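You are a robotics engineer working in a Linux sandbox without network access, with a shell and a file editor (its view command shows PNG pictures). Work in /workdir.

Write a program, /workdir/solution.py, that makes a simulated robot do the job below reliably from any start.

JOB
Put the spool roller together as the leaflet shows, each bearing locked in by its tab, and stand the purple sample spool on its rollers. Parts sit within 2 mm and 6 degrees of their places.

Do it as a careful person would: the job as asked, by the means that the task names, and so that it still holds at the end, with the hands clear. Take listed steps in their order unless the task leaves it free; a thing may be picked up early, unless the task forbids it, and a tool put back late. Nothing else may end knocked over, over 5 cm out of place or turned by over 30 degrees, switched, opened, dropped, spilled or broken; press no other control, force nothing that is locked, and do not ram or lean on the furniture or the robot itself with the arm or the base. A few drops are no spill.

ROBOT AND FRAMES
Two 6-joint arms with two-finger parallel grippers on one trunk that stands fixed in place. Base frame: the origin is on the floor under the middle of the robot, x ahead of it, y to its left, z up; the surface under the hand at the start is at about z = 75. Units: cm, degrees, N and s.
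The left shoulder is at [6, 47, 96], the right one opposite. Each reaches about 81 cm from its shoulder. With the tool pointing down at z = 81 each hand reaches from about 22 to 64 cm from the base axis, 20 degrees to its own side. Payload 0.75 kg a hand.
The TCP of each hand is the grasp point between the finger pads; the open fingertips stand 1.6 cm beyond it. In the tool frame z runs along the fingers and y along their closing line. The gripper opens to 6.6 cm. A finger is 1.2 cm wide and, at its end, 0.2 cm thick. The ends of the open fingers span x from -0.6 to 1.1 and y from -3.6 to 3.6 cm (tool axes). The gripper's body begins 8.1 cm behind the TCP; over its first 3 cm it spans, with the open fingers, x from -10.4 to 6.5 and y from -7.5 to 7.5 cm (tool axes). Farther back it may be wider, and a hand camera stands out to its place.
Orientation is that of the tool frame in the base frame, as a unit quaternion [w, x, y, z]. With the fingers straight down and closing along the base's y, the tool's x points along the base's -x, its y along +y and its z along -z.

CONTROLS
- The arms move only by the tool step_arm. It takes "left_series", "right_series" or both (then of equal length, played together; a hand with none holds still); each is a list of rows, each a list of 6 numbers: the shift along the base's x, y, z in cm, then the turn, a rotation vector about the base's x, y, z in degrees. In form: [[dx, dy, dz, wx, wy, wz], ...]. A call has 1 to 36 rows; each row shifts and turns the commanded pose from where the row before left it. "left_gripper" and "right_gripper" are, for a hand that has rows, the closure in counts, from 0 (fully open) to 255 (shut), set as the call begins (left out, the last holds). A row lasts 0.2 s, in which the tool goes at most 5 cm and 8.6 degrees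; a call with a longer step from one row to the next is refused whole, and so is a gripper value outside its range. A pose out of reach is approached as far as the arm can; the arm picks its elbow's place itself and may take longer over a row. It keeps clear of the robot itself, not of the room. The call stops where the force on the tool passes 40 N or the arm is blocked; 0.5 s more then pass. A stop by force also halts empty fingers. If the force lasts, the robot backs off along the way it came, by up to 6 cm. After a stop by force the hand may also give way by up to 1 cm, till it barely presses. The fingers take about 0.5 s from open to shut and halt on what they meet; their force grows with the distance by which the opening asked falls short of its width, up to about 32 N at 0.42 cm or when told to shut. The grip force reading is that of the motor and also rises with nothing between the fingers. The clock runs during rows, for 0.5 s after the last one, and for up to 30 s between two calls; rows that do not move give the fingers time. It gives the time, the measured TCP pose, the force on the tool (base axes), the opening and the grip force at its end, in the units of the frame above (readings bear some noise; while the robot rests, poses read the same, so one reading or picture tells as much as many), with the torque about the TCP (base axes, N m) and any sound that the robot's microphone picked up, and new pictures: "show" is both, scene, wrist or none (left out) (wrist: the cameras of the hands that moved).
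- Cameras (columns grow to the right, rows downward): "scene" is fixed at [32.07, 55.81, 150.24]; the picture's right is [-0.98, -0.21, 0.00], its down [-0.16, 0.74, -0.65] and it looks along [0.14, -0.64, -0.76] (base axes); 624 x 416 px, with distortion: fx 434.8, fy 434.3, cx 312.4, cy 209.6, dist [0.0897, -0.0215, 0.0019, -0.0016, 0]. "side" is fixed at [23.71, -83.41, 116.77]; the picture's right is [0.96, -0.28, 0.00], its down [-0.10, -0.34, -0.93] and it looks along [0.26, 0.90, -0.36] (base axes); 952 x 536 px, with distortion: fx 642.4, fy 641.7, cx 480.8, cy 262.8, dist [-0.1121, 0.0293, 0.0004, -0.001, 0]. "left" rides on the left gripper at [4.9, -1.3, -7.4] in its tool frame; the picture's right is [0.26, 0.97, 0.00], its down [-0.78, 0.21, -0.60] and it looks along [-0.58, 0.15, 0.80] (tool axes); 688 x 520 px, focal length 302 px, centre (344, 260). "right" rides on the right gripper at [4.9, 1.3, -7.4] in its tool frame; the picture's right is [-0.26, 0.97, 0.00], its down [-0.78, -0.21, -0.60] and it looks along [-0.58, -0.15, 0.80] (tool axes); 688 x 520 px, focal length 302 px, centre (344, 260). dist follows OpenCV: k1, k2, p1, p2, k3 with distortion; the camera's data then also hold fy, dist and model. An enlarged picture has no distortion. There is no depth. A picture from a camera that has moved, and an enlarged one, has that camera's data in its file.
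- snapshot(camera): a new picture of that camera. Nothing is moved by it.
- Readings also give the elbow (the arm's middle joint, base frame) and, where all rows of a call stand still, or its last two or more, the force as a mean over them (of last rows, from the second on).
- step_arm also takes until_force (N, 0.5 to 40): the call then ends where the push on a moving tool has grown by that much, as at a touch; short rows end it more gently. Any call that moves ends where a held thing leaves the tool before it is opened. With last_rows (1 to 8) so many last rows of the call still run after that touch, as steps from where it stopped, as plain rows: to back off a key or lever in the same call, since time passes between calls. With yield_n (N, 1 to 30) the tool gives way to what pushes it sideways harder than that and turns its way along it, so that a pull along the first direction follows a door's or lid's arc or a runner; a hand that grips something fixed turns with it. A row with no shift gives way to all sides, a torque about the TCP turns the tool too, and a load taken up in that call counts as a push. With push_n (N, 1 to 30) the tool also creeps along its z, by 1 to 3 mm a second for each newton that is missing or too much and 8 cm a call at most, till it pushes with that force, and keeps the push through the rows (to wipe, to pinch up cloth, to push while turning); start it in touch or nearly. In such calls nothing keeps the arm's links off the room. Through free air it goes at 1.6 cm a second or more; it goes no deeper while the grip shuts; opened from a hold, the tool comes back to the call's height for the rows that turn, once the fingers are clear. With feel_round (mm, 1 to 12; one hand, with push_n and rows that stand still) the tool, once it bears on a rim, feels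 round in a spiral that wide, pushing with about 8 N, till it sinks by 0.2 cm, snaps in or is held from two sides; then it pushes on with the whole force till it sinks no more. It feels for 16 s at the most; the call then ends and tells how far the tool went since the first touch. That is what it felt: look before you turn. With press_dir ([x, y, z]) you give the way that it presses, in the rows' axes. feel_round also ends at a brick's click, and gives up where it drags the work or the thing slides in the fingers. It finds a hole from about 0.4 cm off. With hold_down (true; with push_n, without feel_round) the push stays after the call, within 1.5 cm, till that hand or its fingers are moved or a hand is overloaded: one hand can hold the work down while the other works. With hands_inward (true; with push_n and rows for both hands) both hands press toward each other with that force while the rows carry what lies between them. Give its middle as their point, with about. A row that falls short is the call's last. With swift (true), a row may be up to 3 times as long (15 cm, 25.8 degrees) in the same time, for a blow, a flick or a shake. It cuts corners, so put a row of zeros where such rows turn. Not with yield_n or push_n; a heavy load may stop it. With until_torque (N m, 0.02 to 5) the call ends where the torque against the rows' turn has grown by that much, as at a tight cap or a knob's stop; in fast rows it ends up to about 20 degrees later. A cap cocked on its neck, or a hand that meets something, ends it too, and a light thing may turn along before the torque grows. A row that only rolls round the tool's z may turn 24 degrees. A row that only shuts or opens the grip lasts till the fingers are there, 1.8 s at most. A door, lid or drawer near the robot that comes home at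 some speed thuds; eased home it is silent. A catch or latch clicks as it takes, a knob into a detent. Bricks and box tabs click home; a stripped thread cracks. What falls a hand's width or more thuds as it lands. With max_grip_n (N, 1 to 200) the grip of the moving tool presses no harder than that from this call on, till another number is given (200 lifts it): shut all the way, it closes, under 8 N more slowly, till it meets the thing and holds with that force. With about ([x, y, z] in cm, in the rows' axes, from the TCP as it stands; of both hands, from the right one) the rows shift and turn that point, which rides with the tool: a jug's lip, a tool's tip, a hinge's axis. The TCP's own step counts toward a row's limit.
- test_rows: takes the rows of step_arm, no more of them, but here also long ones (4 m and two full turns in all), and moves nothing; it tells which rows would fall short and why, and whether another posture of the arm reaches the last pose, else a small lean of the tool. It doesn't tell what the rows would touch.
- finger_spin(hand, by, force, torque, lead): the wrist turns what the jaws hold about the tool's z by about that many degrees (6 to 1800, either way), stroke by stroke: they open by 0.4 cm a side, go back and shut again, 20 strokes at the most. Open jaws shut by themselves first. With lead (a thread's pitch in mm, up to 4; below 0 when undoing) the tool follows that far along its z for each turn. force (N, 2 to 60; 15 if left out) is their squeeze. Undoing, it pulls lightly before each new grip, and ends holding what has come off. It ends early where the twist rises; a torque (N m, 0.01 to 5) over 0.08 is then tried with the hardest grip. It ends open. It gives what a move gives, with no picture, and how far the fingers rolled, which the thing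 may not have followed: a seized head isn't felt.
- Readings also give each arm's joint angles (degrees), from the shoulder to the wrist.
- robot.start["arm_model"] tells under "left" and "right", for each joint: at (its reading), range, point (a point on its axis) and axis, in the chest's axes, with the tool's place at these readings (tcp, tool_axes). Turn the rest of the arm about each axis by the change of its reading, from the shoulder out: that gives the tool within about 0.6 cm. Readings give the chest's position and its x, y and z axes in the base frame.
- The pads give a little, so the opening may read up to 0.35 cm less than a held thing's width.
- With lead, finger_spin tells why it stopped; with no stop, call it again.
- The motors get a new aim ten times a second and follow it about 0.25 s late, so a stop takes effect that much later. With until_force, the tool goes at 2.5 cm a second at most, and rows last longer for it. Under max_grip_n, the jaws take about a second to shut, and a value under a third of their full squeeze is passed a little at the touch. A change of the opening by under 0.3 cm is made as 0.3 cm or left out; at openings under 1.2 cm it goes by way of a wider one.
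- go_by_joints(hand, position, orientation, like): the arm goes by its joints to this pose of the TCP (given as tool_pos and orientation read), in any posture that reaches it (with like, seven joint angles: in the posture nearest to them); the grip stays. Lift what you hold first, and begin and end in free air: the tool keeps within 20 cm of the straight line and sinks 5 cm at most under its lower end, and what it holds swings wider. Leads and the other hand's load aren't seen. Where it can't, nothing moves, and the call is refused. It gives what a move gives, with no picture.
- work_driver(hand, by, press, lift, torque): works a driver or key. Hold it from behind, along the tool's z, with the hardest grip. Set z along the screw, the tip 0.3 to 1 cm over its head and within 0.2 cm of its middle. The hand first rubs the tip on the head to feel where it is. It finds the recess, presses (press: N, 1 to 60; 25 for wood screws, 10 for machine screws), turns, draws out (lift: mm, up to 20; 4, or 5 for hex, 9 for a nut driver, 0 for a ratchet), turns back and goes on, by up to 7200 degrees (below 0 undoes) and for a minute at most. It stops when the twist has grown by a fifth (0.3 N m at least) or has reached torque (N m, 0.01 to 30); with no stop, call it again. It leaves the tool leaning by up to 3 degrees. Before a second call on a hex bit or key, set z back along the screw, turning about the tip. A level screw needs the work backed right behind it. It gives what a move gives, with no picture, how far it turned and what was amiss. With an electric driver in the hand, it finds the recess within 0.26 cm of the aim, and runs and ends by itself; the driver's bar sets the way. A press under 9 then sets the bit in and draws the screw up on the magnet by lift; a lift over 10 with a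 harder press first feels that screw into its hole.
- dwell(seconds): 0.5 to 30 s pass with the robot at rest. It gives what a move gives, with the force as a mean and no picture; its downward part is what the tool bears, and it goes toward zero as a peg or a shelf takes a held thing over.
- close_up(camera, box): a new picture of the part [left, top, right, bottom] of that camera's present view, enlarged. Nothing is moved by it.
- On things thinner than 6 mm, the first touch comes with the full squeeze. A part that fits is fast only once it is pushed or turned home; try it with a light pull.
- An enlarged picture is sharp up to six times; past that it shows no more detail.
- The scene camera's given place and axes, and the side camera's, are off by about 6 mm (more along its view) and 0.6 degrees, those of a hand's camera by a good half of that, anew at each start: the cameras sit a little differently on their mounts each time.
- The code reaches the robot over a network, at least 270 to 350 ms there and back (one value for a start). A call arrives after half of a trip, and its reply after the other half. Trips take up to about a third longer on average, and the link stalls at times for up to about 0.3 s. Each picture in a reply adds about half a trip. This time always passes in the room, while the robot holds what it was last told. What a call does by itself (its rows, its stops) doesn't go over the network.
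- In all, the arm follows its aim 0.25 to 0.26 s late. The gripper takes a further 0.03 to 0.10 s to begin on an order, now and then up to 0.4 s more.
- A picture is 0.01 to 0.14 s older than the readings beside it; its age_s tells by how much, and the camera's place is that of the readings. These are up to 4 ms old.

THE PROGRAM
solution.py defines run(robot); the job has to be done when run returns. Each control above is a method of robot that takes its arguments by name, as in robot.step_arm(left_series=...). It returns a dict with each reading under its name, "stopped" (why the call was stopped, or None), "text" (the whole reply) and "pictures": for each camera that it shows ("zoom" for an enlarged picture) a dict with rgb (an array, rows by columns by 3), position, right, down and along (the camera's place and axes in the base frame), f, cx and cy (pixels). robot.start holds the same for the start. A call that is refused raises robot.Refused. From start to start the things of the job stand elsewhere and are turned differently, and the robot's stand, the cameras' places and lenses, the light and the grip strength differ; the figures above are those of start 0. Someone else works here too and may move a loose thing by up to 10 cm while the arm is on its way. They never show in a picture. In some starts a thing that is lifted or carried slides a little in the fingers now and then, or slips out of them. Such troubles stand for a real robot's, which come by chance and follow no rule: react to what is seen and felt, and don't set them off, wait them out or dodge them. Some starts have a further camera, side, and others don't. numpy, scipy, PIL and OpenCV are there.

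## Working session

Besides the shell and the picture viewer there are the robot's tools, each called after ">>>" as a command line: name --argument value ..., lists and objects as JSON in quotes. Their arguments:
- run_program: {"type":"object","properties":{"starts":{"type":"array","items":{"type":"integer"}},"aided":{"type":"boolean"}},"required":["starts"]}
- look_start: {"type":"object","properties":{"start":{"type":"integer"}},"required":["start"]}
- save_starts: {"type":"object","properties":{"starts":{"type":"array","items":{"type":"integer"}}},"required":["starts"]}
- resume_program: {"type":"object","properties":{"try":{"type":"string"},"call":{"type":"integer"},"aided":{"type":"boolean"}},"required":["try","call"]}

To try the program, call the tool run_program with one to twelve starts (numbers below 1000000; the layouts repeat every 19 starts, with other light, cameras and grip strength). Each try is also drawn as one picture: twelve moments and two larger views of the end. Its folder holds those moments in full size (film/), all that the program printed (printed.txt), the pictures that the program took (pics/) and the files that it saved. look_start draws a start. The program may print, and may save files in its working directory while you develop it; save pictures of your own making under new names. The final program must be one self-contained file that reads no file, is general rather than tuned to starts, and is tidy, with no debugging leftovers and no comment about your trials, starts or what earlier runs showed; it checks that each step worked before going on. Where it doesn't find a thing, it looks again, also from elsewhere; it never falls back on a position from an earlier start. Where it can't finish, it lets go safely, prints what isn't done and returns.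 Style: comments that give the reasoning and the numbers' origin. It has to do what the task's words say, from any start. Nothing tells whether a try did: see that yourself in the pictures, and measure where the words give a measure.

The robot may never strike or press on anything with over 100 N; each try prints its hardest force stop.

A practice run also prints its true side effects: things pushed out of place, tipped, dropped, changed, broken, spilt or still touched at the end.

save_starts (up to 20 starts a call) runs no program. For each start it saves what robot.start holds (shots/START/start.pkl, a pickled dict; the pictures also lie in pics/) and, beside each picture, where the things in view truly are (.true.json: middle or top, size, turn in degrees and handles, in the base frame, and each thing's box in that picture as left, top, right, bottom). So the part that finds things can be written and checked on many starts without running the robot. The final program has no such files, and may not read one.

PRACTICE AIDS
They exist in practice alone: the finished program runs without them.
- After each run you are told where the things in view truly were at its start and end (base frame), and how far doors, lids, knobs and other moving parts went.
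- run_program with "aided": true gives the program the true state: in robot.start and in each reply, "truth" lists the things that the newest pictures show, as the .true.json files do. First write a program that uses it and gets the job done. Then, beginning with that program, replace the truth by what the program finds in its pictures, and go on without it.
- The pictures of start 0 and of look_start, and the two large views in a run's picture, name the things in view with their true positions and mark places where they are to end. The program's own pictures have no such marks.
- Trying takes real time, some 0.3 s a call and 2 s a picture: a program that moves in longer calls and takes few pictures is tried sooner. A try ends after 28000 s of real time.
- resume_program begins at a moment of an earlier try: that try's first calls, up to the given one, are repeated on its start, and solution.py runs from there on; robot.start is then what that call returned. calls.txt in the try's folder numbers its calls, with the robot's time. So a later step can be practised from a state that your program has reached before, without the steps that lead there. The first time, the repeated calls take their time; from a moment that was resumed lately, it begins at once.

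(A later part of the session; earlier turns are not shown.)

```bash
cd /workdir/dev; cat src/70_cell.py src/80_plan.py
```

```text
class Failed(Exception):
    """A step did not work."""


class Bench:
    """Both arms and what is known of the things on the bench: moving, looking and finding."""

    def __init__(self, robot):
        self.robot = robot
        self.arms = self.left, self.right = Arm(robot, 'left'), Arm(robot, 'right')
        self.things, self.trays, self.walls = [], [], [(STAND, np.eye(4))]

    def all(self, kind):
        return [thing for thing in self.things if thing.kind is kind]

    def other(self, arm):
        return self.right if arm is self.left else self.left

    def bodies(self, *without):
        skip = [*without] + [arm.held for arm in self.arms]
        fixtures = [(shape, tray @ T) for tray, members in zip(self.trays, FIXTURES) for shape, T in members]
        return [(t.shape, t.T) for t in self.things if t not in skip] + fixtures + self.walls

    def floor(self, point, kind):
        """The height of what lies under such a part at a point: the base, a tray, or else the bench."""
        if kind is not BASE and any(np.abs(carry(inv(base.T), point)[:2]).max() < 6.5 for base in self.all(BASE)):
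            return TABLE + BASE_TOP
        inside = [np.abs(carry(inv(tray), point)[:2] - (0, TRAY_Y)) < (10, 16.5) for tray in self.trays]
        return TRAY_FLOOR if not self.trays or np.all(inside, axis=1).any() else TABLE

    def front(self):
        """The trays' near edge; the bench ends 2 cm before it."""
        return min([tray[0, 3] for tray in self.trays] or [23]) - 10.2

    def travel(self, arm, goal, alone=True):
        """Go up, across by the joints and down to goal, no higher than clearance needs; an empty hand opens."""
        other = self.other(arm)
        if alone and norm(other.tool[:2, 3] - goal[:2, 3]) < 45:
            self.park(other)
        start, others = arm.tool, self.bodies() + other.body(other.tool, other.gap)
        gap, ways = arm.gap if arm.held else OPEN, []
        for height in min(start[2, 3], goal[2, 3]) + np.array([0, 2, 4, 7, 10, 14, 19, 25]):
            high_start, high_goal = (shifted(T, UP * max(0, height - T[2, 3])) for T in (start, goal))
            a, b = arm.joints_for(high_start), arm.joints_for(high_goal)
            n = math.ceil(max(np.abs(b - a).max() / 8, norm(high_goal[:3, 3] - high_start[:3, 3]) / 2, 1))
            path = arm.line(high_start) if high_start[2, 3] > start[2, 3] else []
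            path += [a + (b - a) * (i + 1) / n for i in range(n)]
            path += arm.line(goal, high_goal) if high_goal[2, 3] > goal[2, 3] else []
            short = 0.0
            for T in map(arm.tool_at, path):
                # The arm trails its aim by a good centimetre at speed; near the ends it is slow.
                wanted = min(1.5, 0.3 * norm(T[:3, 3] - start[:3, 3]), 0.3 * norm(T[:3, 3] - goal[:3, 3]))
                short += wanted - clearance(arm.body(T, gap), others, wanted) if wanted > 0.1 else 0
            ways.append((short, path))
            if short < 0.01:
                break
        arm.follow(min(ways, key=lambda way: way[0])[1], 3.0 if arm.held else 4.0, rest=3, gap=None if arm.held else OPEN)
        if np.abs(arm.aim - arm.q - arm.droop(arm.q)).max() > 3:
            arm.take_aim()
            arm.move(goal)

    def park(self, arm):
        goal = pose(DOWN, (27, 36 * arm.side, 103))
        if norm(arm.tool[:3, 3] - goal[:3, 3]) > 3:
            self.travel(arm, goal, alone=False)

    def view(self, arm, target, way, distance):
        """Bring the camera to about that way from target, which then shows just past the fingertips.

        Gives False if the arm can't.
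        """
        eye = arm.mount[:3, 3]
        line = unit(np.array([PAD_X, 0, 6.0]) - eye)
        poses = []
        for yaw, pitch, roll in itertools.product(range(-180, 180, 20), range(-30, 51, 10), (-25, 0, 25)):
            R = rot((0, 0, yaw)) @ rot((0, -pitch, 0)) @ rot((roll, 0, 0)) @ DOWN
            T = pose(R, target - R @ (eye + line * distance))
            off = angle(-R @ line, way)
            if off < 35 and T[2, 3] > TABLE + 10:
                poses.append((off + 0.1 * abs(roll) + 0.04 * np.abs(arm.joints_for(T) - arm.q).max(), T))
        others = self.bodies()
        for _, T in sorted(poses, key=lambda p: p[0]):
            if arm.room(T) > 2 and clearance(arm.body(T, OPEN), others, 3) >= 3:
                self.travel(arm, T)
                return True
        return False

    def blockers(self, arm, picture, *without):
        """What may hide a thing from this arm's camera."""
        other = self.other(arm)
        return picture.fingers + self.bodies(*without) + other.body(other.tool, other.gap)

    def rested(self, kind, picture, fit, others):
        """A pose seen, made exact by the floor that the part rests on, unless it leans on something."""
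        T, info, share = fit
        middle = carry(T, kind.shape.centre)
        resting = kind.settled(T, self.floor(middle, kind))
        fused, misfit = fuse(resting, spread([2, 2, 0.07, 1, 1, 20]), T, info)
        if misfit < 4:
            return fused
        low = carry(resting, kind.shape.centre)
        resting = shifted(resting, picture.on_level(picture.project(middle), low[2]) - low)
        fitted, _, fitting = picture.fit(kind.shape, resting, spread([0.3, 0.3, 0.003, 0.1, 0.1, 5]), others, 6)
        as_good = fitting > share - 0.08 and picture.shows(kind, fitted, fitting, others, 0.35) and not kind.overlaps(fitted, others)
        return fitted if as_good or middle[2] < low[2] - 0.5 else T

    def look(self, arm, thing, reach, picture=None):
        """Find a loose thing again within reach of where it was, from where the arm is."""
        kind = thing.kind
        picture = picture or arm.picture(thing.centre, kind.shape.radius + 0.3 + reach)
        others = self.blockers(arm, picture, thing)
        guesses = [about(thing.centre, (0, 0, yaw)) @ T for yaw in (0, -10, 10)
                   for T in (thing.T, kind.settled(thing.T, self.floor(thing.centre, kind)))]
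        T, _, share = fit = picture.match(kind, guesses, reach, others)
        if not picture.shows(kind, T, share, others, 0.35):
            return False
        thing.T = self.rested(kind, picture, fit, others)
        return True

    def look_round(self, arm, thing):
        """Find a thing again, and its tray and neighbours, which the fingers have to pass."""
        picture = arm.picture(thing.centre, thing.shape.radius + 4)
        for i, members in enumerate(FIXTURES):
            if norm(carry(self.trays[i], (0, TRAY_Y, 0)) - thing.centre) < 15:
                holders = joined(TAB, [member for member in members if member[0] is not TRAY])
                others = picture.fingers + [(t.shape, t.T) for t in self.things]
                T, info, share = picture.match(holders, self.trays[i:i + 1], 0.8, others, 1)
                if share > 0.6:
                    self.trays[i] = level(fuse(self.trays[i], spread([0.4, 0.4, 0.05, 0.3, 0.3, 1]), T, info)[0], TRAY_FLOOR)
        for near in self.things:
            if near is not thing and near.seat is None and norm(near.centre - thing.centre) < thing.shape.radius + near.shape.radius + 2:
                self.look(arm, near, 0.8, picture)
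        return self.look(arm, thing, 1.2)

    def vantage(self, arm, T, shape, U, enough, *without):
        """T, or a pose beside it, from which the camera sees enough of a shape at U past fingers and load."""
        others, gap, seen = self.bodies(), arm.gap if arm.held else OPEN, []
        for by in [(0, 0, 0)] + [(*p, r / 3) for r in (3, 6, 9) for p in polygon(0, r, 8)]:
            V = shifted(T, by)
            if not seen or (arm.room(V) > 0 and clearance(arm.body(V, gap), others, 0.7) >= 0.7):
                hiding = arm.fingers(V, gap) + arm.load(V) + self.bodies(*without)
                seen.append((View(V @ arm.mount).in_view(shape, U, hiding), V))
                if seen[-1][0] > enough:
                    break
        return max(seen, key=lambda s: s[0])[1]

    def recognise(self, arm, kind, poses, reach):
        """Take an enlarged picture of a likely place, and note the part if it is there."""
        picture = arm.picture(carry(poses[0], kind.shape.centre), kind.shape.radius + reach)
        others = self.blockers(arm, picture)
        T, _, share = fit = picture.match(kind, poses, reach, others)
        if kind is BASE and share > 0.6:
            # Only the square hole tells the base's two ends apart.
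            T, _, share = fit = picture.best_fit(kind, [T @ pose((0, 0, a)) for a in (0, 90, 180, 270)], LOOSE, others)
        if not picture.shows(kind, T, share, others, 0.55 if kind is BEARING else 0.65):
            return None
        T = self.rested(kind, picture, fit, others) if self.trays else T
        # A part that lines up with a known one of its kind is that one, seen again.
        beyond = 2 * carry(T, kind.inside) - picture.camera[:3, 3]
        if (picture.hidden(beyond, [(t.shape, t.T) for t in self.all(kind)]).mean() > 0.35
                or kind.overlaps(T, [(t.shape, t.T) for t in self.things])):
            return None
        self.things.append(Thing(kind, T))
        return self.things[-1]

    def scan(self, arm, target, kinds, radius=13):
        """Look for the missing parts of these kinds in a picture round target."""
        picture = arm.picture(target, radius)
        hands = self.blockers(arm, picture, *self.things)
        for kind in self.missing(kinds):
            for pixel in picture.candidates(kind):
                floor = self.floor(picture.on_level(pixel, TABLE + BASE_TOP + kind.height / 2), kind)
                middle = picture.on_level(pixel, floor + kind.height / 2)
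                # The floor of the room, in front of the bench, is reddish too.
                if (not self.missing([kind]) or middle[0] < self.front() - 2 or norm((middle - target)[:2]) > radius
                        or picture.hidden(middle[None], [(t.shape, t.T) for t in self.things] + hands)[0]):
                    continue
                others = self.blockers(arm, picture)
                T, _, share = picture.match(kind, kind.poses((*middle[:2], floor)), 0.6 * kind.shape.radius + 0.4, others)
                if (share > 0.55 and picture.in_view(kind.shape, T, others) > 0.3
                        and picture.coloured(kind, T, others) > (0.1 if kind.painted else 0.45)):
                    poses = kind.poses((*carry(T, kind.shape.centre)[:2], floor))
                    self.recognise(arm, kind, [T] + poses, 0.3 * kind.shape.radius + 0.5)

    def missing(self, kinds=PARTS):
        return [kind for kind in kinds if len(self.all(kind)) < PARTS[kind]]

    def hunt(self, kinds, targets, radius=13, distance=30, rounds=4):
        """Look at these places, from a new side in each round, till no part of these kinds is missing."""
        for turn, target in itertools.product(range(rounds), targets):
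            if not self.missing(kinds):
                break
            for arm in sorted(self.arms, key=lambda arm: (bool(arm.held), norm(target - arm.shoulder))):
                if self.view(arm, target, arm.sight(target, (-45, 135, 10, 80)[turn], 25), distance):
                    self.scan(arm, target, kinds, radius)
                    break
        return not self.missing(kinds)

    def find_again(self, thing):
        """Hunt for a thing that is not where it was: there first, then in wider and wider rings."""
        self.things.remove(thing)
        middle, known = np.r_[thing.centre[:2], TABLE + 1], list(self.things)
        for radius, count in ((0, 1), (9, 4), (20, 8)):
            targets = [middle + np.r_[p, 0] for p in polygon(0, radius, count)]
            if self.hunt([thing.kind], targets, rounds=2):
                found, = (t for t in self.things if t not in known)
                thing.T = found.T
                self.things[self.things.index(found)] = thing
                return
        raise Failed(f'a {thing.kind.name} is not to be found')

    def calibrate(self):
        """Find the two frames, and from many views of them what each arm's readings are off by."""
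        targets = [np.array([x, y, TABLE + 3.0]) for x, y in ((42, 14), (42, -18), (50, 0), (34, 0), (42, 28), (42, -32))]
        if not self.hunt([FRAME], targets, radius=22, distance=40):
            raise Failed('the two side frames are not to be found')
        frames = sorted(self.all(FRAME), key=lambda frame: -frame.centre[1])
        calibration, marks = Calibration(self.arms), {}
        # Eight views with the hand turned and tilted in all ways fix an arm's errors; a view of
        # the other arm's frame then puts both arms into the same world.
        own = ((0, 30, 24), (50, 20, 19), (100, 40, 26), (75, 5, 22), (30, 50, 24), (-20, 10, 30), (-70, 25, 22), (-120, 10, 20))
        for arm, frame, views in ((self.left, frames[0], own), (self.right, frames[1], own),
                                  (self.right, frames[0], ((0, 35, 36), (-30, 40, 40))),
                                  (self.left, frames[1], ((0, 35, 36), (-30, 40, 40)))):
            good = 0
            for turn, tilt, distance in views * 2:
                if good == len(views):
                    break
                if not self.view(arm, frame.centre, arm.sight(frame.centre, -turn, tilt), distance):
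                    continue
                reach = 3.5 if good < 2 else 1.2
                picture = arm.picture(frame.centre, 5.3 + reach)
                others = picture.fingers + [(FRAME_HOLDER, frame.T)] * (good >= 2)
                turned = [about(frame.centre, (0, 0, yaw)) @ frame.T for yaw in (-10, -5, 0, 5, 10)]
                T, _, share = picture.match(FRAME, turned, reach, picture.fingers, 3)
                T, info, share = picture.fit(FRAME.shape, T, spread([1, 1, 1, 4, 4, 4]),
                                             picture.fingers + [(FRAME_HOLDER, T)], 5)
                if share < SURE:
                    before = frame.centre
                    self.find_again(frame)
                    if norm(frame.centre - before) > (4 if good < 2 else 1):
                        marks.pop(frame, None)
                    continue
                if frame not in marks:
                    marks[frame] = calibration.add_mark(FRAME.settled(T, TRAY_FLOOR))
                calibration.add_view(arm, marks[frame], picture.camera, T, info, spread([0.015] * 3 + [0.08] * 3))
                calibration.solve()
                for thing, mark in marks.items():
                    thing.T = calibration.marks[mark][0]
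                good += 1
                if views is own and good in (6, 8):
                    self.view_fingers(arm, calibration, 3.0 if good == 6 else OPEN)
            if good < len(views) // 2:
                raise Failed(f'the {arm.name} camera has too few good views of a frame')
        self.trays = [level(frame.T, TRAY_FLOOR) for frame in frames]
        self.walls.append((CLUTTER, pose(at=(max(tray[0, 3] for tray in self.trays), 0, 0))))

    def view_fingers(self, arm, calibration, gap):
        """The fingertips in the picture tell where the camera sits on the hand."""
        if gap < OPEN:
            arm.grip(gap)
        picture = arm.picture(carry(arm.tool, (0.3, 0, 0.6)), max(2.4, 0.375 * gap + 1))
        T, info, share = picture.fit(fingertips_shape(arm.gap), arm.tool, spread([0.15] * 3 + [0.4] * 3), reach=12)
        if share > 0.8:
            calibration.add_view(arm, None, picture.camera, T, info, spread([0.01, 0.01, 0.03, 0.4, 0.4, 0.4]))
            calibration.solve()

    def survey(self):
        """Find all parts that are missing: on the trays, and the base between them."""
        between = (self.trays[0][:3, 3] + self.trays[1][:3, 3]) / 2
        for tray in self.trays[::-1]:
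            self.hunt(PARTS, [carry(tray, (0, y, 1)) for y in (21, 9)], rounds=1)
        self.hunt([BASE], [between + (x, y, 1) for x, y in ((6, 0), (14, 0), (6, 7), (6, -7))], 18, 34)
        targets = [carry(tray, (0, y, 1)) for tray in self.trays[::-1] for y in (10, 22)]
        if not self.hunt(PARTS, targets):
            self.hunt(PARTS, [t + (x, 0, 0) for t in [between] + targets for x in (-9, 9)], rounds=2)
        if self.missing():
            raise Failed('not to be found: ' + ', '.join(kind.name for kind in self.missing()))


HOVER = 7.0
BARRED = 100.0


def strain(arm, T):
    """How awkward a tool pose is: by its lean, the camera's slant and the room that the joints have left."""
    lean = angle(T[:3, 2], -UP)
    room = min(arm.room(T), arm.room(shifted(T, 4 * UP)), 4 * (62 - lean)) if lean < 67 else -99
    if room < 0:
        return BARRED * (1 - room / 8)
    slant = angle(T[:3, :3] @ ((PAD_X, 0, 2) - arm.mount[:3, 3]), -UP)
    return (lean / 30) ** 2 + max(0, slant - 50) / 15 + 0.3 * max(0, 10 - room) - 0.02 * arm.side * T[1, 3] + 1


def crowding(arm, T, gap, others):
    """A cost for how near the hand comes to other things at T, and where it hovers behind that."""
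    cost, back = 0.0, back_off(T, HOVER)
    for bodies, least, wanted in ((arm.fingers(T, gap), 0.04, 0.35), (arm.bulk(T), 0.3, 1.3),
                                  (arm.fingers(back, OPEN) + arm.bulk(back), 0.3, 1.0)):
        room = clearance(bodies, others, wanted)
        if room < least:
            return BARRED * (1 + (least - room) / (least + 0.12))
        cost += 3 * ((wanted - room) / (wanted - least)) ** 2
    return cost


def best_stance(arm, kind, poses, grasp, others, limit=BARRED):
    """The cheapest way under limit to have a grasp on a part at one of the poses: (cost, index, turn)."""
    found = [(strain(arm, T @ turn @ grasp.pose), i, turn) for i, T in enumerate(poses) for turn in TURNS[kind]
             if T[2, :3] @ turn[:3, :3] @ grasp.pose[:3, 2] < -0.45]
    best = (limit, None, None)
    for cost, i, turn in sorted(found, key=lambda f: f[0]):
        if cost >= best[0]:
            break
        cost += crowding(arm, poses[i] @ turn @ grasp.pose, grasp.gap, others)
        if cost < best[0]:
            best = (cost, i, turn)
    return best


Plan = collections.namedtuple('Plan', 'cost arm thing grasp')


def takes(bench, things, arms=None):
    """All ways to take one of the things, the cheapest first."""
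    found = []
    for thing, arm in itertools.product(things, arms or bench.arms):
        others = bench.bodies(thing)
        for grasp in GRASPS[thing.kind]:
            cost, _, turn = best_stance(arm, thing.kind, [thing.T], grasp, others)
            if turn is not None:
                T = thing.T @ turn @ grasp.pose
                # What has been tried on this thing before, and so did not serve, comes last.
                cost += 3 * sum(norm(apart(T, tried)[3:]) < 10 for tried in thing.tried)
                cost += grasp.cost + 0.003 * np.abs(arm.joints_for(T) - arm.q).max()
                found.append(Plan(cost, arm, thing, grasp._replace(pose=turn @ grasp.pose)))
    return sorted(found, key=lambda take: take.cost)


def best_plan(bench, options, goals):
    """The cheapest of these ways to take a thing with which it can be put at one of the goals, or None."""
    best, limit = None, BARRED
    for take in options:
        if take.cost >= limit:
            break
        cost, i, _ = best_stance(take.arm, take.thing.kind, goals, take.grasp, bench.bodies(take.thing), limit - take.cost)
        if i is not None:
            limit = take.cost + cost
            best = take._replace(cost=limit)
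    return best


def free_spots(bench, thing, rests=1):
    """Poses in which the thing could lie clear of all else: on the trays, or on the bench between them."""
    middle = (bench.trays[0][:3, 3] + bench.trays[1][:3, 3]) / 2
    places = [carry(tray, (x, y, 0)) for y in (3.1, 15) for x in (0, -3, 3, -6, 6) for tray in bench.trays[::-1]]
    places += [np.r_[middle[:2] + (x, y), TABLE] for x in (-2, -5, 2, 6, 10) for y in (-8.8, 8.8, 0, -3, 3)]
    others, front = bench.bodies(thing), bench.front()
    return [T for place in places for T in thing.kind.poses(place, 30, rests) if carry(T, thing.shape.skin)[:, 0].min() > front
            and clearance([(thing.shape, shifted(T, 0.45 * UP))], others, 0.4) >= 0.4]


def relay_plan(bench, things, goals):
    """Where no grasp suits both ends: a way to put a thing down so that one does, as (plan, spot)."""
    found = []
    for thing in things:
        options, now = takes(bench, [thing])[:12], thing.T
        for spot in free_spots(bench, thing) if options else []:
            first = best_plan(bench, options, [spot])
            thing.T = spot
            second = first and best_plan(bench, takes(bench, [thing]), goals)
            thing.T = now
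            if second:
                found.append((first._replace(cost=first.cost + second.cost), spot))
            if len(found) >= 5:
                break
        if found:
            return min(found, key=lambda f: f[0].cost)
    return None, None


class Place:
    """Where a part belongs, in the base's axes; its anchors are the places of the parts that hold it."""

    def __init__(self, kind, T, anchors):
        self.kind, self.T, self.anchors, self.thing = kind, T, anchors, None

    @property
    def out(self):
        """How far out from the middle of its frame a bearing sits."""
        return CRADLE_Y + (inv(self.T) @ self.thing.seat)[1, 3]

    @property
    def home(self):
        return self.kind is not BEARING or self.out < BEARING_Y + 0.08


CRADLE_Y, BEARING_Y, TAB_Y, TAB_Z = 1.45, 0.2, 0.75, 2.8


def leaflet(base):
    """The places of all parts, in the leaflet's order and in the groups that are built together."""
    frames = [Place(FRAME, flip @ pose(at=(0, SLOT_Y, SLOT_FLOOR)), [base]) for flip in FLIPS]
    rollers = [Place(ROLLER, pose(at=(x, 0, SLOT_FLOOR + SEAT_Z)), frames) for x in (-SEAT_X, SEAT_X)]
    bearings = [[Place(BEARING, frame.T @ pose(at=(m * x, CRADLE_Y, SEAT_Z)), [frame]) for frame, m in zip(frames, (1, -1))]
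                for x in (-SEAT_X, SEAT_X)]
    tabs = [Place(TAB, frame.T @ pose(at=(x, TAB_Y, TAB_Z)), [frame]) for frame in frames for x in (-SEAT_X, SEAT_X)]
    guide = Place(GUIDE, pose(at=(HOLE_X, 0, SLOT_FLOOR)), [base])
    spool = Place(SPOOL, pose(at=(0, 0, SLOT_FLOOR + SEAT_Z + math.sqrt((6.47 + 0.9) ** 2 - SEAT_X ** 2))), frames + rollers)
    return [frames, rollers, *bearings, tabs, [guide], [spool]]
```

```bash
cd /workdir/dev; cat src/85_hands.py src/90_job.py
```

```text
class Hands(Bench):
    """Taking a part, carrying it and letting it go."""

    def loose(self, kind):
        return [thing for thing in self.all(kind) if thing.seat is None]

    def fetch(self, kind, goals):
        """Take a loose part of this kind so that it can be put at one of the goals; gives the arm."""
        for _ in range(6):
            if not self.loose(kind):
                self.survey()
            things = self.loose(kind)
            plan, spot = best_plan(self, takes(self, things), goals), None
            if plan is None:
                plan, spot = relay_plan(self, things, goals)
            if plan is None:
                self.find_again(things[0])
                raise Failed(f'no grasp suits the {kind.name}')
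            plan = self.approach(plan, goals if spot is None else [spot])
            if plan:
                self.take(plan)
                if spot is None:
                    return plan.arm
                self.put_down(plan.arm, [spot])
        raise Failed(f'the {kind.name} does not come to lie handily')

    def approach(self, plan, goals):
        """Hover over the thing and look; gives the plan that suits what is seen there, or None."""
        arm, thing = plan.arm, plan.thing
        for _ in range(3):
            self.travel(arm, self.vantage(arm, back_off(thing.T @ plan.grasp.pose, HOVER), thing.shape, thing.T, 0.75, thing))
            if not self.look_round(arm, thing):
                before = thing.centre
                self.find_again(thing)
                if norm(thing.centre - before) > 0.6:
                    return None
            plan = best_plan(self, takes(self, [thing], [arm]), goals)
            if plan is None or norm(apart(thing.T @ plan.grasp.pose, arm.tool)[3:]) < 25:
                break
        return plan

    def take(self, plan):
        _, arm, thing, grasp = plan
        T = thing.T @ grasp.pose
        thing.tried.append(T)
        if norm(arm.tool[:3, 3] - back_off(T, HOVER)[:3, 3]) > 2:
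            self.travel(arm, back_off(T, HOVER))
        arm.grip(grasp.gap)
        arm.move(back_off(T, 2.2), speed=1.5)
        picture = arm.picture(thing.centre, thing.shape.radius + 0.8)
        if picture.coloured(thing.kind, thing.T, self.blockers(arm, picture, thing), 1.0) < (0.1 if thing.kind.painted else 0.5):
            raise Failed(f'the {thing.kind.name} is no longer there')
        for back in (1.0, 0):
            arm.move(back_off(T, back), speed=0.5, rest=1)
            arm.settle(back_off(T, back))
        if norm(carry(arm.tool, PAD) - carry(T, PAD)) > 0.35:
            raise Failed(f'the fingers do not get round the {thing.kind.name}')
        arm.grip(0)
        if abs(arm.gap + 0.08 - grasp.width) > 0.25:
            arm.grip(grasp.gap)
            raise Failed(f'the fingers shut to the wrong width for the {thing.kind.name}')
        # The pads centre and square the part; what is off along them stays.
        x, _, z, _, turn, _ = apart(inv(T) @ arm.tool, np.eye(4))
        arm.take_up(thing, grasp, inv(grasp.pose @ pose((0, turn, 0), (x, 0, z))))
        arm.move(shifted(arm.tool, 2.5 * UP), speed=0.6, learn=0.6)

    def see_hold(self, arm):
        """Measure how the part sits in the fingers; gives False if it has slid."""
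        kind, shape = arm.held.kind, arm.held.shape
        picture = arm.picture(carry(arm.tool @ arm.hold, shape.centre), shape.radius + 0.8)
        T0, pads = arm.tool @ arm.hold, arm.tool @ pose(at=PAD)
        cov = spread([0.2, 0.04, 0.2, 2, 6, 2], T0, pads)
        fit = picture.best_fit(kind, [T0], cov, arm.fingers())
        if picture.merit(kind, fit, arm.fingers()) < 1.1:
            slid = [pads @ pose((0, turn, 0), (x, 0, z)) @ inv(pads) @ T0 for turn in (0, -9, 9, -18, 18, -30, 30)
                    for x, z in ((0, 0), (-0.4, 0), (0.4, 0), (0, 0.5))]
            other = picture.best_fit(kind, slid, cov, arm.fingers())
            if picture.merit(kind, other, arm.fingers()) > picture.merit(kind, fit, arm.fingers()) + 0.08:
                fit = other
        T, info, share = fit
        if share < 0.6:
            raise Failed(f'the {arm.held.kind.name} does not show between the fingers')
        fused, misfit = fuse(T0, spread([0.08, 0.04, 0.08, 2, 3, 2], T0, pads), T, info)
        arm.hold = inv(arm.tool) @ (fused if misfit < 4 else T)
        step = apart(arm.tool @ arm.hold, T0)
        return norm(step[:3]) < 0.5 and norm(step[3:]) < 8

    def bring(self, arm, goals, height):
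        """Carry the held part to that height over the handiest of the goals; gives its index."""
        for _ in range(3):
            _, i, turn = best_stance(arm, arm.held.kind, goals, arm.grasp._replace(pose=inv(arm.hold)), self.bodies(), 2 * BARRED)
            if i is None:
                raise Failed(f'the {arm.held.kind.name} sits badly in the fingers')
            arm.hold = arm.hold @ inv(turn)
            self.travel(arm, shifted(goals[i], height * UP) @ inv(arm.hold))
            if self.see_hold(arm):
                return i
        raise Failed(f'the {arm.held.kind.name} keeps sliding')

    def let_go(self, arm):
        """Ease off, open as far as there is room, and draw back: the hand strays by up to 4 mm as it starts."""
        thing = arm.held
        arm.put_off()
        arm.press(np.zeros(3))
        T, others = arm.tool, self.bodies(thing)
        gaps = [arm.grasp.gap + more for more in (0, 0.6, 1.2) if arm.grasp.gap + more <= OPEN]
        arm.grip(max(gaps, key=lambda gap: 0.1 * gap + min(0.3, clearance(arm.fingers(T, gap), others))))
        if thing.kind is BEARING:
            # Straight up, so that a finger that brushes it does not draw it off its cradle.
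            arm.move(shifted(T, 2 * UP), speed=0.5, rest=0)
        arm.move(back_off(T, HOVER), speed=1.2)
        arm.grip(OPEN)

    def put_down(self, arm, spots):
        thing = arm.held
        T = spots[self.bring(arm, spots, 2.5)] @ inv(arm.hold)
        arm.move(shifted(T, 0.7 * UP), speed=1)
        arm.settle(shifted(T, 0.7 * UP))
        arm.glide(shifted(T, -0.25 * UP))
        self.let_go(arm)
        if not self.look(arm, thing, 1.2):
            self.find_again(thing)


RIMS = {FRAME: 0.9, ROLLER: 2.9, BEARING: 0.5, TAB: 2.2, GUIDE: 0.9, SPOOL: 0.44}
DITHER = [(0, 0)] * 3 + [*polygon(0, 0.07, 4), (0, 0), *polygon(0, 0.12, 6), (0, 0), *polygon(0, 0.18, 6)]
PUSH_WAY = rot((-48, 0, 0)) @ -UP
PUSHES = [grasp_pose(np.array([0, 0.45, -0.11]), m * np.cross(X, PUSH_WAY), PUSH_WAY, 0) for m in (1, -1)]


class Pusher:
    """One hand's shut fingertips before a bearing. Places are where the bearing's middle would be if it touched them."""

    def __init__(self, arm, axis):
        self.arm, self.axis, self.trim = arm, axis, np.zeros(3)
        self.stance = min(PUSHES, key=lambda P: strain(arm, axis @ P))

    def tool(self, *at):
        return self.axis @ pose(at=at) @ self.stance

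    @property
    def tip(self):
        return (inv(self.axis) @ self.arm.tool @ inv(self.stance))[:3, 3]


def push(pushers, step, height, force):
    """Move both tips in by step, and press with force besides; gives their mean distance from the frames' middles."""
    play({p.arm: p.arm.pressing(p.tool(*(p.trim + (0, p.tip[1] - step, height))), -force * p.axis[:3, 1]) for p in pushers})
    for p in pushers:
        p.trim -= (p.tip - height * UP) * (0.6, 0, 0.5)
    return np.mean([p.tip[1] for p in pushers])


class Job(Hands):
    """Building the spool roller."""

    def __init__(self, robot):
        super().__init__(robot)
        self.foot = Place(BASE, np.eye(4), [])
        self.groups = leaflet(self.foot)

    @property
    def base(self):
        return self.foot.thing

    def built(self):
        return [thing for thing in self.things if thing.seat is not None]

    def set_base(self, T):
        for thing in self.built():
            thing.T = T @ thing.seat

    def place_base(self):
        if self.missing([BASE]):
            self.survey()
        base, = self.all(BASE)
        (x, y), (u, v) = (tray[:2, 3] for tray in self.trays)
        middle = (max(min(x, u) - 3.4, 34), (y + v) / 2 - np.clip((y + v) / 2, -1.5, 1.5), TABLE)
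        goals = [pose((0, 0, turn), middle) for turn in ((0, 180) if middle[0] < 42 else (0,))]
        if all(norm(step[:3]) > 3 or abs(step[5]) > 15 for step in (apart(goal, base.T) for goal in goals)):
            arm = self.holder() or self.fetch(BASE, goals)
            self.put_down(arm, goals)
        else:
            self.foot.thing, base.seat = base, np.eye(4)

    def holder(self):
        return next((arm for arm in self.arms if arm.held), None)

    def see_assembly(self, arm, anchors, reach=1.2, turns=(0, -4, 4)):
        """Find what is built so far, and then the anchors alone; gives the picture, or None."""
        built = self.built()
        whole = joined(FRAME if len(built) > 1 else BASE, [(t.shape, t.seat) for t in built])
        part = joined(anchors[0].kind, [(place.thing.shape, place.thing.seat) for place in anchors])
        picture = arm.picture(carry(self.base.T, part.shape.centre), part.shape.radius + reach)
        guesses = [about(self.base.centre, (0, 0, turn)) @ level(self.base.T, TABLE) for turn in turns]
        T, _, share = picture.match(whole, guesses, reach, self.blockers(arm, picture, *built), 2)
        if share < 0.6:
            return None
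        self.set_base(T)
        T, info, share = picture.best_fit(part, [T], spread([0.2, 0.2, 0.2, 2, 2, 2]),
                                          self.blockers(arm, picture, *(place.thing for place in anchors)))
        if share < 0.6:
            return None
        self.set_base(fuse(level(T, TABLE), spread([1, 1, 0.08, 1, 1, 5]), T, info)[0])
        return picture

    def locate(self, arm, anchors):
        """See the assembly from where the arm is, or from beside that if the load is in the way."""
        here, things = arm.tool, [place.thing for place in anchors]
        T = self.vantage(arm, here, Group([(t.shape, t.seat) for t in things]), self.base.T, 0.4, *things)
        if norm(T[:3, 3] - here[:3, 3]) > 1:
            arm.move(T, rest=3)
        picture = self.see_assembly(arm, anchors)
        if picture:
            return picture
        for turn, arm in itertools.product((10, 170, 80, -70), sorted(self.arms, key=lambda arm: bool(arm.held))):
            if self.view(arm, self.base.centre, arm.sight(self.base.centre, turn, 20), 36):
                if self.see_assembly(arm, [self.foot], 12, range(0, 360, 8)):
                    raise Failed('the base has been moved')
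        raise Failed('the base is not to be found')

    def tool_for(self, arm, place, *by, motion=np.eye(4)):
        """The tool's pose that has the held part so far from its place, in the place's axes."""
        return self.base.T @ place.T @ pose(at=by) @ motion @ inv(arm.hold)

    def offset(self, arm, place):
        return (inv(self.base.T @ place.T) @ arm.tool @ arm.hold)[:3, 3]

    def aim_anew(self, arm, place):
        arm.move(self.tool_for(arm, place, 0, 0, RIMS[place.kind] + 1.5), speed=1)
        if not self.see_hold(arm):
            raise Failed(f'the {place.kind.name} has slid')
        self.locate(arm, place.anchors)

    def peck(self, arm, place):
        """Lower the part on its place till it sinks past the rim."""
        rim, trim = RIMS[place.kind], np.zeros(2)
        for i, dither in enumerate(DITHER):
            if i % 5 == 4:
                self.aim_anew(arm, place)
            x, y = dither - trim
            arm.move(self.tool_for(arm, place, x, y, rim + 0.8), speed=1, rest=1)
            arm.glide(self.tool_for(arm, place, x, y, rim + 0.1))
            miss = self.offset(arm, place)[:2] - dither
            trim += 0.6 * miss
            if norm(miss) > 0.15:
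                continue
            arm.glide(self.tool_for(arm, place, x, y, rim - 0.55))
            if self.offset(arm, place)[2] > rim - 0.28:
                arm.press(-5 * UP)
            if self.offset(arm, place)[2] < rim - 0.28:
                return
        raise Failed(f'the {place.kind.name} does not go in')

    def tilt_in(self, arm, place):
        """One flange goes in first and is laid against its frame; that leaves room for the other."""
        side = arm.side * np.sign(self.base.T[1, 1])

        def tool(up, tilt, y):
            return self.tool_for(arm, place, 0, y * side, up, motion=about((0, -3 * side, 0), (tilt * side, 0, 0)))

        arm.move(tool(3.3, 9, 0.15))
        arm.settle(tool(3.3, 9, 0.15), carry(arm.hold, (0, -3 * side, -1.3)))
        for step in ((2.3, 9, 0.15), (2.3, 9, -0.15), (2.1, 0, -0.15), (1.0, 0, -0.05)):
            arm.glide(tool(*step))
        if self.offset(arm, place)[2] > 1.4:
            raise Failed('the roller does not go in')

    def cradle(self, arm, place):
        """The bearing comes down outside the rails, and goes in between them once the cradle has centred it."""
        arm.move(self.tool_for(arm, place, 0, 0.55, 2.2), rest=1)
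        arm.move(self.tool_for(arm, place, 0, 0.45, 0.6), speed=0.8)
        arm.settle(self.tool_for(arm, place, 0, 0.45, 0.6))
        arm.glide(self.tool_for(arm, place, 0, 0.2, 0.05))
        arm.glide(self.tool_for(arm, place, 0, 0, 0))

    def corner_in(self, arm, place):
        """One corner of the blade dips in first and finds the frame's face and its post; then the other follows."""
        def tool(side, x, y, z, tilt):
            return self.tool_for(arm, place, x * side, y, z, motion=about((1.5 * side, 0, 0), (0, tilt * side, 0)))

        side = min((1, -1), key=lambda side: strain(arm, tool(side, 0, 0, 2, 16)))
        arm.move(tool(side, -0.5, 0.35, 2.9, 16), speed=1.5)
        arm.settle(tool(side, -0.5, 0.35, 2.9, 16), carry(arm.hold, (1.5 * side, 0, 0)))
        for step in ((-0.5, 0.35, 1.85, 16), (-0.5, -0.15, 1.85, 16), (0.25, -0.12, 1.85, 16), (0.2, -0.1, 1.85, 0), (0.05, 0, 1.3, 0)):
            arm.glide(tool(side, *step), speed=0.35)
        if self.offset(arm, place)[2] > 1.7:
            raise Failed('the tab does not go in')

    def seat(self, arm, place):
        """Go down to the seat in steps too short to build up much force, and rock the part if it binds."""
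        x, y, top = self.offset(arm, place)
        for z in np.linspace(top, -0.2, 1 + math.ceil(abs(top + 0.2) / 0.8))[1:]:
            arm.glide(self.tool_for(arm, place, x, y, z), speed=0.35)
            if self.offset(arm, place)[2] > z + 0.45:
                break
        for x, y in ((0, 0), (1, 0), (-1, 0), (0, 1), (0, -1), (0, 0)):
            if self.offset(arm, place)[2] < 0.15:
                return
            arm.press(self.base.T[:3, :3] @ (1.5 * x, 1.5 * y, -6))
        if self.offset(arm, place)[2] > 0.25:
            raise Failed(f'the {place.kind.name} does not go down')

    def build_in(self, group):
        """Put one more part of this group at its place."""
        free, kind = [place for place in group if not place.thing], group[0].kind
        goals = [self.base.T @ place.T for place in free]
        arm = self.holder() or self.fetch(kind, goals)
        place, thing = free[self.bring(arm, goals, RIMS[kind] + 2)], arm.held
        self.locate(arm, place.anchors)
        {ROLLER: self.tilt_in, BEARING: self.cradle, TAB: self.corner_in}.get(kind, self.peck)(arm, place)
        self.seat(arm, place)
        self.let_go(arm)
        place.thing, thing.seat = thing, place.T
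        self.inspect(arm, place)

    def sits(self, arm, place):
        """Whether a picture shows the part at its place; a bearing may be anywhere along its cradle."""
        thing, kind, T0 = place.thing, place.kind, self.base.T @ place.T
        picture = arm.picture(thing.centre, thing.shape.radius + 1.1)
        others = self.blockers(arm, picture, thing)
        slides, play = (np.arange(BEARING_Y, 1.9, 0.27) - CRADLE_Y, 2.0) if kind is BEARING else ([0], 0.08)
        fit = picture.best_fit(kind, [T0 @ pose(at=y * Y) for y in slides], spread([0.05, 0.1, 0.05, 2, 2, 2], T0), others)
        T, misfit = fuse(T0, spread([0.08, play, 0.08, 2, 2, 2], T0), *fit[:2])
        if misfit > 4 or not picture.shows(kind, fit[0], fit[2], others, 0.3):
            return False
        if kind is BEARING:
            thing.seat = place.T @ pose(at=Y * carry(inv(T0), T[:3, 3]))
            self.set_base(self.base.T)
        return True

    def inspect(self, arm, place):
        """Check that a part sits at its place, from other sides too if need be; else note where it is."""
        thing = place.thing
        for turn in (None, -40, 10):
            if turn is not None:
                arm = min(self.arms, key=lambda arm: norm(thing.centre - arm.shoulder))
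                self.view(arm, thing.centre, arm.sight(thing.centre, turn, 38), 14 + 2 * thing.shape.radius)
            self.locate(arm, place.anchors)
            if self.sits(arm, place):
                return
        place.thing, thing.seat = None, None
        if not self.look(arm, thing, 1.5):
            self.find_again(thing)
        raise Failed(f'the {thing.kind.name} does not sit right')

    def push_home(self, pair):
        """Push two facing bearings in with both hands at once, so that the base stays where it is."""
        pair, pushers = sorted(pair, key=lambda place: -place.thing.centre[1]), []
        for arm, place in zip(self.arms, pair):
            self.travel(arm, Pusher(arm, self.axis(place)).tool(0, 4.5, 2.8), alone=False)
            self.inspect(arm, place)
            pushers.append(Pusher(arm, self.axis(place)))
        for p, place in zip(pushers, pair):
            self.travel(p.arm, p.tool(0, 4.5, 2.8), alone=False)
            p.arm.move(p.tool(0, place.out + 1.6, 0.8), gap=0, rest=3)
            p.arm.move(p.tool(0, place.out + 0.55, 0), speed=1)
            p.arm.settle(p.tool(0, place.out + 0.55, 0))
        # A bearing is short for its width and cants like a drawer; it comes free when the push lets up.
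        for height, force in ((0, 1), (0.12, 2), (-0.06, 3.5), (0.06, 5)):
            least, idle = math.inf, 0
            while idle < 2:
                out = push(pushers, 0.3 if 1.2 < least < math.inf else 0.14, height, force if idle else 0.3)
                least, idle = min(least, out), idle + 1 if out > least - 0.04 else 0
            push(pushers, -0.3, height, 0)
            if least < BEARING_Y - 0.03:
                break
        for p in pushers:
            p.arm.glide(p.tool(0, max(1.5, p.tip[1] + 0.5), 0.3), speed=0.5)
            p.arm.move(p.tool(0, 4.5, 2.8))
            p.arm.grip(OPEN)
        for place in itertools.chain(*self.groups):
            if place.kind is BEARING and place.thing:
                self.inspect(min(self.arms, key=lambda arm: norm(place.thing.centre - arm.shoulder)), place)
        if not all(place.home for place in pair):
            raise Failed('a bearing does not go home')

    def axis(self, place):
        return self.base.T @ place.T @ pose(at=-CRADLE_Y * Y)

    def next_step(self):
        """The first thing in the leaflet's order that is not done, as a function, or None."""
        if not self.base:
            return self.place_base
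        for group in self.groups:
            if not all(place.thing for place in group):
                return functools.partial(self.build_in, group)
            if not all(place.home for place in group):
                return functools.partial(self.push_home, group)
        return None

    def recover(self, failures):
        """Draw back from where a step failed, and see to a part that is lost or can't be placed."""
        for arm in self.arms:
            thing = arm.held
            if clearance(arm.body(arm.tool, arm.gap), self.bodies()) < 1:
                arm.move(shifted(arm.tool, 3 * UP) if thing else back_off(arm.tool, 4), speed=1)
            if thing and arm.gap < arm.grasp.width / 2:
                arm.put_off()
                thing.T = thing.kind.settled(thing.T, self.floor(thing.centre, thing.kind))
                self.find_again(thing)
            elif thing and failures % 3 == 0:
                self.put_down(arm, free_spots(self, thing, 1 if thing.kind is TAB else None))

    def work(self):
        failures = 0
        while step := self.next_step():
            try:
                if failures:
                    self.recover(failures)
                step()
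                failures = 0
            except (Failed, Stopped, self.robot.Refused) as trouble:
                print('Trying again:', trouble)
                failures += 1
                if failures > 7:
                    raise
```

```bash
cd /workdir/dev; cat full.py dev.py quiet.py dbg.py ld.py fn.sh build.sh sm.py; ls
```

```text
def run(robot):
    b=Job(Proxy(robot))
    def f():
        for a in b.arms: a.take_aim()
        for a in b.arms: b.park(a)
        b.calibrate(); b.survey(); b.work()
    finish(b,f)
# ---- dev helpers
import traceback,os
class Proxy:
    def __init__(s,robot): s.r=robot; s.start=robot.start; s.Refused=robot.Refused; s.n=0; s.t=0; s.pics=0
    def __getattr__(s,k):
        f=getattr(s.r,k)
        def g(**a):
            s.n+=1; r=f(**a); s.t=r.get('t',s.t); s.pics+=k in('snapshot','close_up')
            snd=[l for l in r.get('text','').split('\n') if any(w in l.lower() for w in ('click','sound','hear','thud','snap'))]
            if snd and k=='step_arm': print('   SOUND',s.n,snd)
            if r.get('stopped'): print('   STOPPED',s.n,r['stopped'])
            return r
        return g
KINDS={k.name:k for k in PARTS}
NP=[0]; LAST={}; JOB=[]
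def keep(name,pic,items=(),others=(),raw=False):
    NP[0]+=1; n=f'p{NP[0]:03d}_{name}'
    cv2.imwrite(n+'.jpg',draw(pic,items,others),[1,85])
    if raw: cv2.imwrite(n+'.png',pic.rgb[:,:,::-1]); pickle.dump(dict(f=pic.f,cx=pic.centre[0],cy=pic.centre[1],camera=pic.camera,fingers=[T for _,T in pic.fingers],T=[T for _,T in items]),open(n+'.pkl','wb'))
    return n
def places(b): return [b.foot]+[p for g in b.groups for p in g]
def checkpoint(b,name=''):
    ix=lambda t: b.things.index(t) if t in b.things else None
    pickle.dump(dict(n=b.robot.n,arms=[dict(errors=a.errors,aim=a.aim,sag=a.sag,esag=a.empty_sag,drawn=a.drawn_mount,held=ix(a.held),hold=a.hold,grasp=a.grasp and tuple(a.grasp),q=a.q,gap=a.gap) for a in b.arms],
        things=[(t.kind.name,t.T,t.seat) for t in b.things],trays=b.trays,places=[ix(p.thing) for p in places(b)]),open(f'cp_{b.robot.n}.pkl','wb'))
    print('== CP',b.robot.n,name,'t %.0f cpu %.0f pics %d'%(b.robot.t,time.process_time(),b.robot.pics))
def restore(cls,robot,path):
    d=pickle.load(open(path,'rb')); robot.n=d['n']
    pics={a:dict(right=(1,0,0),down=(0,1,0),along=(0,0,1),position=(0,0,0)) for a in('left','right')}
    st=dict(robot.start,pictures=pics)
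    for a,s in zip(('left','right'),d['arms']):
        for k,v in (('_orientation',(0,0,1,0)),('_tool_pos',(35,0,100)),('_finger_gap',s.get('gap',OPEN)),('_contact_force',(0,0,0))): st.setdefault(a+k,v)
    robot.start=st; b=cls(robot)
    b.things=[Thing(KINDS[k],T) for k,T,c in d['things']]; b.trays=d['trays']
    b.walls.append((CLUTTER, pose(at=(max(tray[0, 3] for tray in b.trays), 0, 0))))
    for t,x in zip(b.things,d['things']): t.seat=x[2]
    for p,i in zip(places(b),d.get('places',[])):
        if i is not None:
            p.thing=b.things[i]
    for a,s in zip(b.arms,d['arms']):
        a.drawn_mount=s['drawn']; a.set_errors(s['errors']); a.aim=s['aim']; a.sag=s['sag']; a.empty_sag=s.get('esag',s['sag']); a.hold=s['hold']; a.held=None if s['held'] is None else b.things[s['held']]; a.q=s['q']
        a.grasp=s.get('grasp') and Grasp(*s['grasp'])
    return b
def wrap(cls,name,after=None,before=None):
    f=getattr(cls,name)
    def g(self,*a,**k):
        if before: before(self,*a,**k)
        try: r=f(self,*a,**k)
        except Failed:
            if after and name in('see_hold','inspect'): after(self,'FAIL',*a,**k)
            raise
        if after: after(self,r,*a,**k)
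        return r
    setattr(cls,name,g)
def _bf(pic,r,kind,starts,cov,others):
    if len(starts)==28: LAST['alt']=(round(r[2],2),round(pic.merit(kind,r,others),2)); return
    LAST['alt']=''; LAST.update(prev=LAST.get('share',0),pic=pic,kind=kind,shape=kind.shape,T=r[0],share=r[2],others=others,start=starts[-1])
wrap(Picture,'best_fit',_bf)
def last(name,raw=False):
    L=LAST; return 'sp %.2f sh %.2f vw %.2f col %.2f '%(L['pic'].spill(L['kind'],L['T'],L['others']),L['share'],L['pic'].in_view(L['shape'],L['T'],L['others']),L['pic'].coloured(L['kind'],L['T'],L['others']))+keep(name,L['pic'],[(L['shape'],L['T'])],L['others'],raw)
lean=lambda T: round(angle(T[:3,2],-UP))
wrap(Bench,'recognise',lambda b,r,arm,kind,*a: print('  recognise',arm.name,kind.name,'YES' if r else 'no',carry(LAST['T'],kind.shape.centre),last('rec_'+kind.name+('_y' if r else '_n'))))
wrap(Bench,'scan',lambda b,r,arm,target,*a: print('  scan',arm.name,target,'t %.0f cpu %.0f'%(b.robot.t,time.process_time()),[k.name for k in b.missing()]))
wrap(Calibration,'solve',lambda c,r: print('  cal',c.views[-1][0].name,c.views[-1][2],'mis %.1f max %.1f'%(r[-1],r.max())))
wrap(Bench,'view',lambda b,r,arm,target,way,d: r or print('  no view',arm.name,target,way,d))
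wrap(Bench,'look',lambda b,r,arm,thing,reach,picture=None: (picture is None) and print('  look',thing.kind.name,r,thing.centre,apart(thing.T,LAST['was']),last('look_'+thing.kind.name)),lambda b,arm,thing,*a: LAST.update(was=thing.T))
wrap(Bench,'find_again',None,lambda b,t: print('  FIND AGAIN',t.kind.name,t.centre))
wrap(Hands,'take',lambda b,r,p: print('  took gap %.2f'%p.arm.gap,'miss',apart(inv(p.arm.hold),p.grasp.pose)),lambda b,p: print(' take',b.robot.n,p.arm.name,p.thing.kind.name,'cost %.1f w %.2f gap %.2f lean'%(p.cost,p.grasp.width,p.grasp.gap),lean(p.thing.T@p.grasp.pose),p.thing.centre))
wrap(Hands,'see_hold',lambda b,r,arm: print('  hold',b.robot.n,r,apart(arm.hold,LAST['hold']),'raw',apart(inv(arm.tool)@LAST['T'],LAST['hold']),'lean',lean(arm.tool),LAST['alt'],last('hold')),lambda b,arm: LAST.update(hold=arm.hold))
wrap(Hands,'put_down',None,lambda b,arm,spots: print(' put_down',b.robot.n,arm.held.kind.name,spots[0][:3,3]))
wrap(Job,'see_assembly',lambda b,r,arm,*a: print('  assembly',b.robot.n,arm.name,bool(r),apart(b.base.T,LAST['base']),'z %.2f'%b.base.T[2,3],'whole %.2f'%LAST['prev'],last('asm')),lambda b,*a: LAST.update(base=b.base.T))
def _full(b,arm,place): return apart(inv(b.base.T@place.T)@arm.tool@arm.hold,np.eye(4))
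CUR={}
for _n in ('peck','tilt_in','cradle','seat','corner_in'): wrap(Job,_n,lambda b,*a: CUR.clear(),(lambda n: lambda b,arm,place: (CUR.update(b=b,place=place),print(' ',n,b.robot.n)))(_n))
def _after(tag): return lambda arm,*a,**k: CUR and arm.held and print('    ',tag,arm.robot.n,_full(CUR['b'],arm,CUR['place']),'F',np.round(arm.force,1))
wrap(Arm,'glide',_after('glide')); wrap(Arm,'press',_after('press'))
wrap(Job,'recover',None,lambda b,n: (CUR.clear(),print('  recover',b.robot.n,[(round(a.gap,2),apart(inv(LAST['G'])@a.tool,np.eye(4))) for a in b.arms if a is LAST.get('taker')])))
wrap(Hands,'take',None,lambda b,p: LAST.update(G=p.thing.T@p.grasp.pose,taker=p.arm))
def _col(pic,r,kind,T,others=(),unseen=0.0):
    if unseen: print('  last look %.2f'%r,keep('lastlook',pic,[(kind.shape,T)],others))
wrap(Picture,'coloured',_col)
wrap(Job,'sits',lambda b,r,arm,place: print('  sits',b.robot.n,arm.name,place.kind.name,r,apart(inv(b.base.T@place.T)@LAST['T'],np.eye(4)),'out %.2f'%place.out if place.kind is BEARING else '',last('sits')))
_push=push
def push(ps,step,height,force):
    r=_push(ps,step,height,force); print('     push',step,height,force,'-> %.2f'%r,*[p.tip for p in ps],*[np.round(p.arm.force,1) for p in ps]); return r
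wrap(Job,'next_step',lambda b,r: checkpoint(b,r and (r.__name__ if not hasattr(r,'func') else r.func.__name__+' '+r.args[0][0].kind.name)))
def finish(b,f):
    try: f()
    except Exception: print(traceback.format_exc())
    try:
        for a in b.arms: b.park(a)
    except Exception: print(traceback.format_exc())
    print('END t %.0f cpu %.0f calls %d pics %d'%(b.robot.t,time.process_time(),b.robot.n,b.robot.pics),'built',len(b.built()))
NF=[0]
def _abort(b,n):
    NF[0]+=1
    if NF[0]>7 or n>4 or b.robot.t>2300: raise SystemError('dev abort')
wrap(Job,'recover',None,_abort)
_log=open('log.txt','a',buffering=1)
_print=print
def print(*a): _print(*a,file=_log)
import pickle, time
np.set_printoptions(precision=2, suppress=True, linewidth=170)
def draw(pic,items,others=(),im=None,col=(0,255,0)):
    if im is None: im=np.uint8((pic.rgb[:,:,::-1]/255.)**.75*255).copy()
    for shape,T in items:
        P,u,n=pic.outline(shape,T,others)
        for p,m in zip(u-0.5,n):
            t=np.array([m[1],-m[0]])*1.2
            cv2.line(im,tuple(np.int32((p-t)*16)),tuple(np.int32((p+t)*16)),col,1,cv2.LINE_AA,4)
    return im
import sys,json,glob; sys.path.insert(0,'/workdir/dev')
exec(open('/workdir/dev/lib.py').read()); exec(open('/workdir/dev/dbg.py').read())
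_src=open('/workdir/dev/dev.py').read(); exec(_src[:_src.index('def wrap')])
START=pickle.load(open('/workdir/shots/0/start.pkl','rb'))
class R: start=START; n=0; Refused=KeyError
def load(run,cp): return restore(Job,R(),f'/workdir/runs/{run}/cp_{cp}.pkl')
def pic(arm,run,n,gap=None):
    p,=glob.glob(f'/workdir/runs/{run}/pics/{n}_*.json'); raw=json.load(open(p)); raw['rgb']=cv2.imread(p[:-4]+'png')[:,:,::-1].copy()
    arm.q=arm.solve(camera_pose(raw)@inv(arm.drawn_mount))
    if gap: arm.gap=gap
    return Picture(raw,arm.tool@arm.mount,arm.fingers()+arm.load(arm.tool))
sh_ () 
{ 
    awk -v a="== CP $2 " -v b="== CP $3 " 'index($0,b)==1{exit} index($0,a)==1{f=1} f' $1/log.txt | sed 's/  */ /g; s/\[ /[/g' | cut -c1-175
}
#!/bin/sh
# usage: build.sh [dev tail files]
cd /workdir/dev; cat src/*.py > lib.py; cat lib.py "$@" > ../solution.py
import sys,re,glob
for d in sorted(sum((glob.glob('/workdir/runs/'+a+'*') for a in sys.argv[1:]),[])):
    out=[];pk=0;t0=None
    for l in open(d+'/log.txt'):
        if l.startswith('== CP'):
            w=l.split(); nm=w[4][:2] if w[3]=='build_in' else w[3][:4]
            out.append(('/%d'%pk if pk else '')+' %s@%s'%(nm,w[2])); pk=0
        elif l.startswith('Trying'): out.append(' [!'+l[14:].strip().replace('the ','')+']')
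        elif l.startswith(' put_down'): out.append(' pd')
        elif 'FIND AGAIN' in l: out.append(' FA')
        elif 'STOPPED' in l: out.append(' STOP')
        elif l.startswith('END'): out.append('\n   '+l.strip())
        elif re.match(r'\S*(Error|Failed|Stopped|Refused)',l): out.append('\n   '+l.strip())
        elif l.startswith('     glide'): pk+=1
    print(d.split('/')[-1],''.join(out))
a1.py
a2.py
a3.py
base.py
base_fit.pkl
bearing_fit.pkl
build.sh
cal.pkl
cmp.py
cp.py
dbg.py
dev.py
e.py
e1.py
e10.py
e11.py
e12.py
e13.py
e14.py
e2.py
e3.py
e4.py
e5.py
e6.py
e7.py
e8.py
e9.py
ed.py
fn.sh
frame_fit.pkl
full.py
geo.py
guide_fit.pkl
ld.py
lib.py
lint.py
m_fing.py
m_frame.py
m_rest.py
mont.py
off.py
olddev.py
quiet.py
roller_fit.pkl
shape.py
sm.py
spool_fit.pkl
src
src_bak1
src_bak2
t1.py
t10.py
t2.py
t3.py
t4.py
t5.py
t6.py
t7.py
t8.py
t9.py
tab_fit.pkl
truth.pkl
x.py
```

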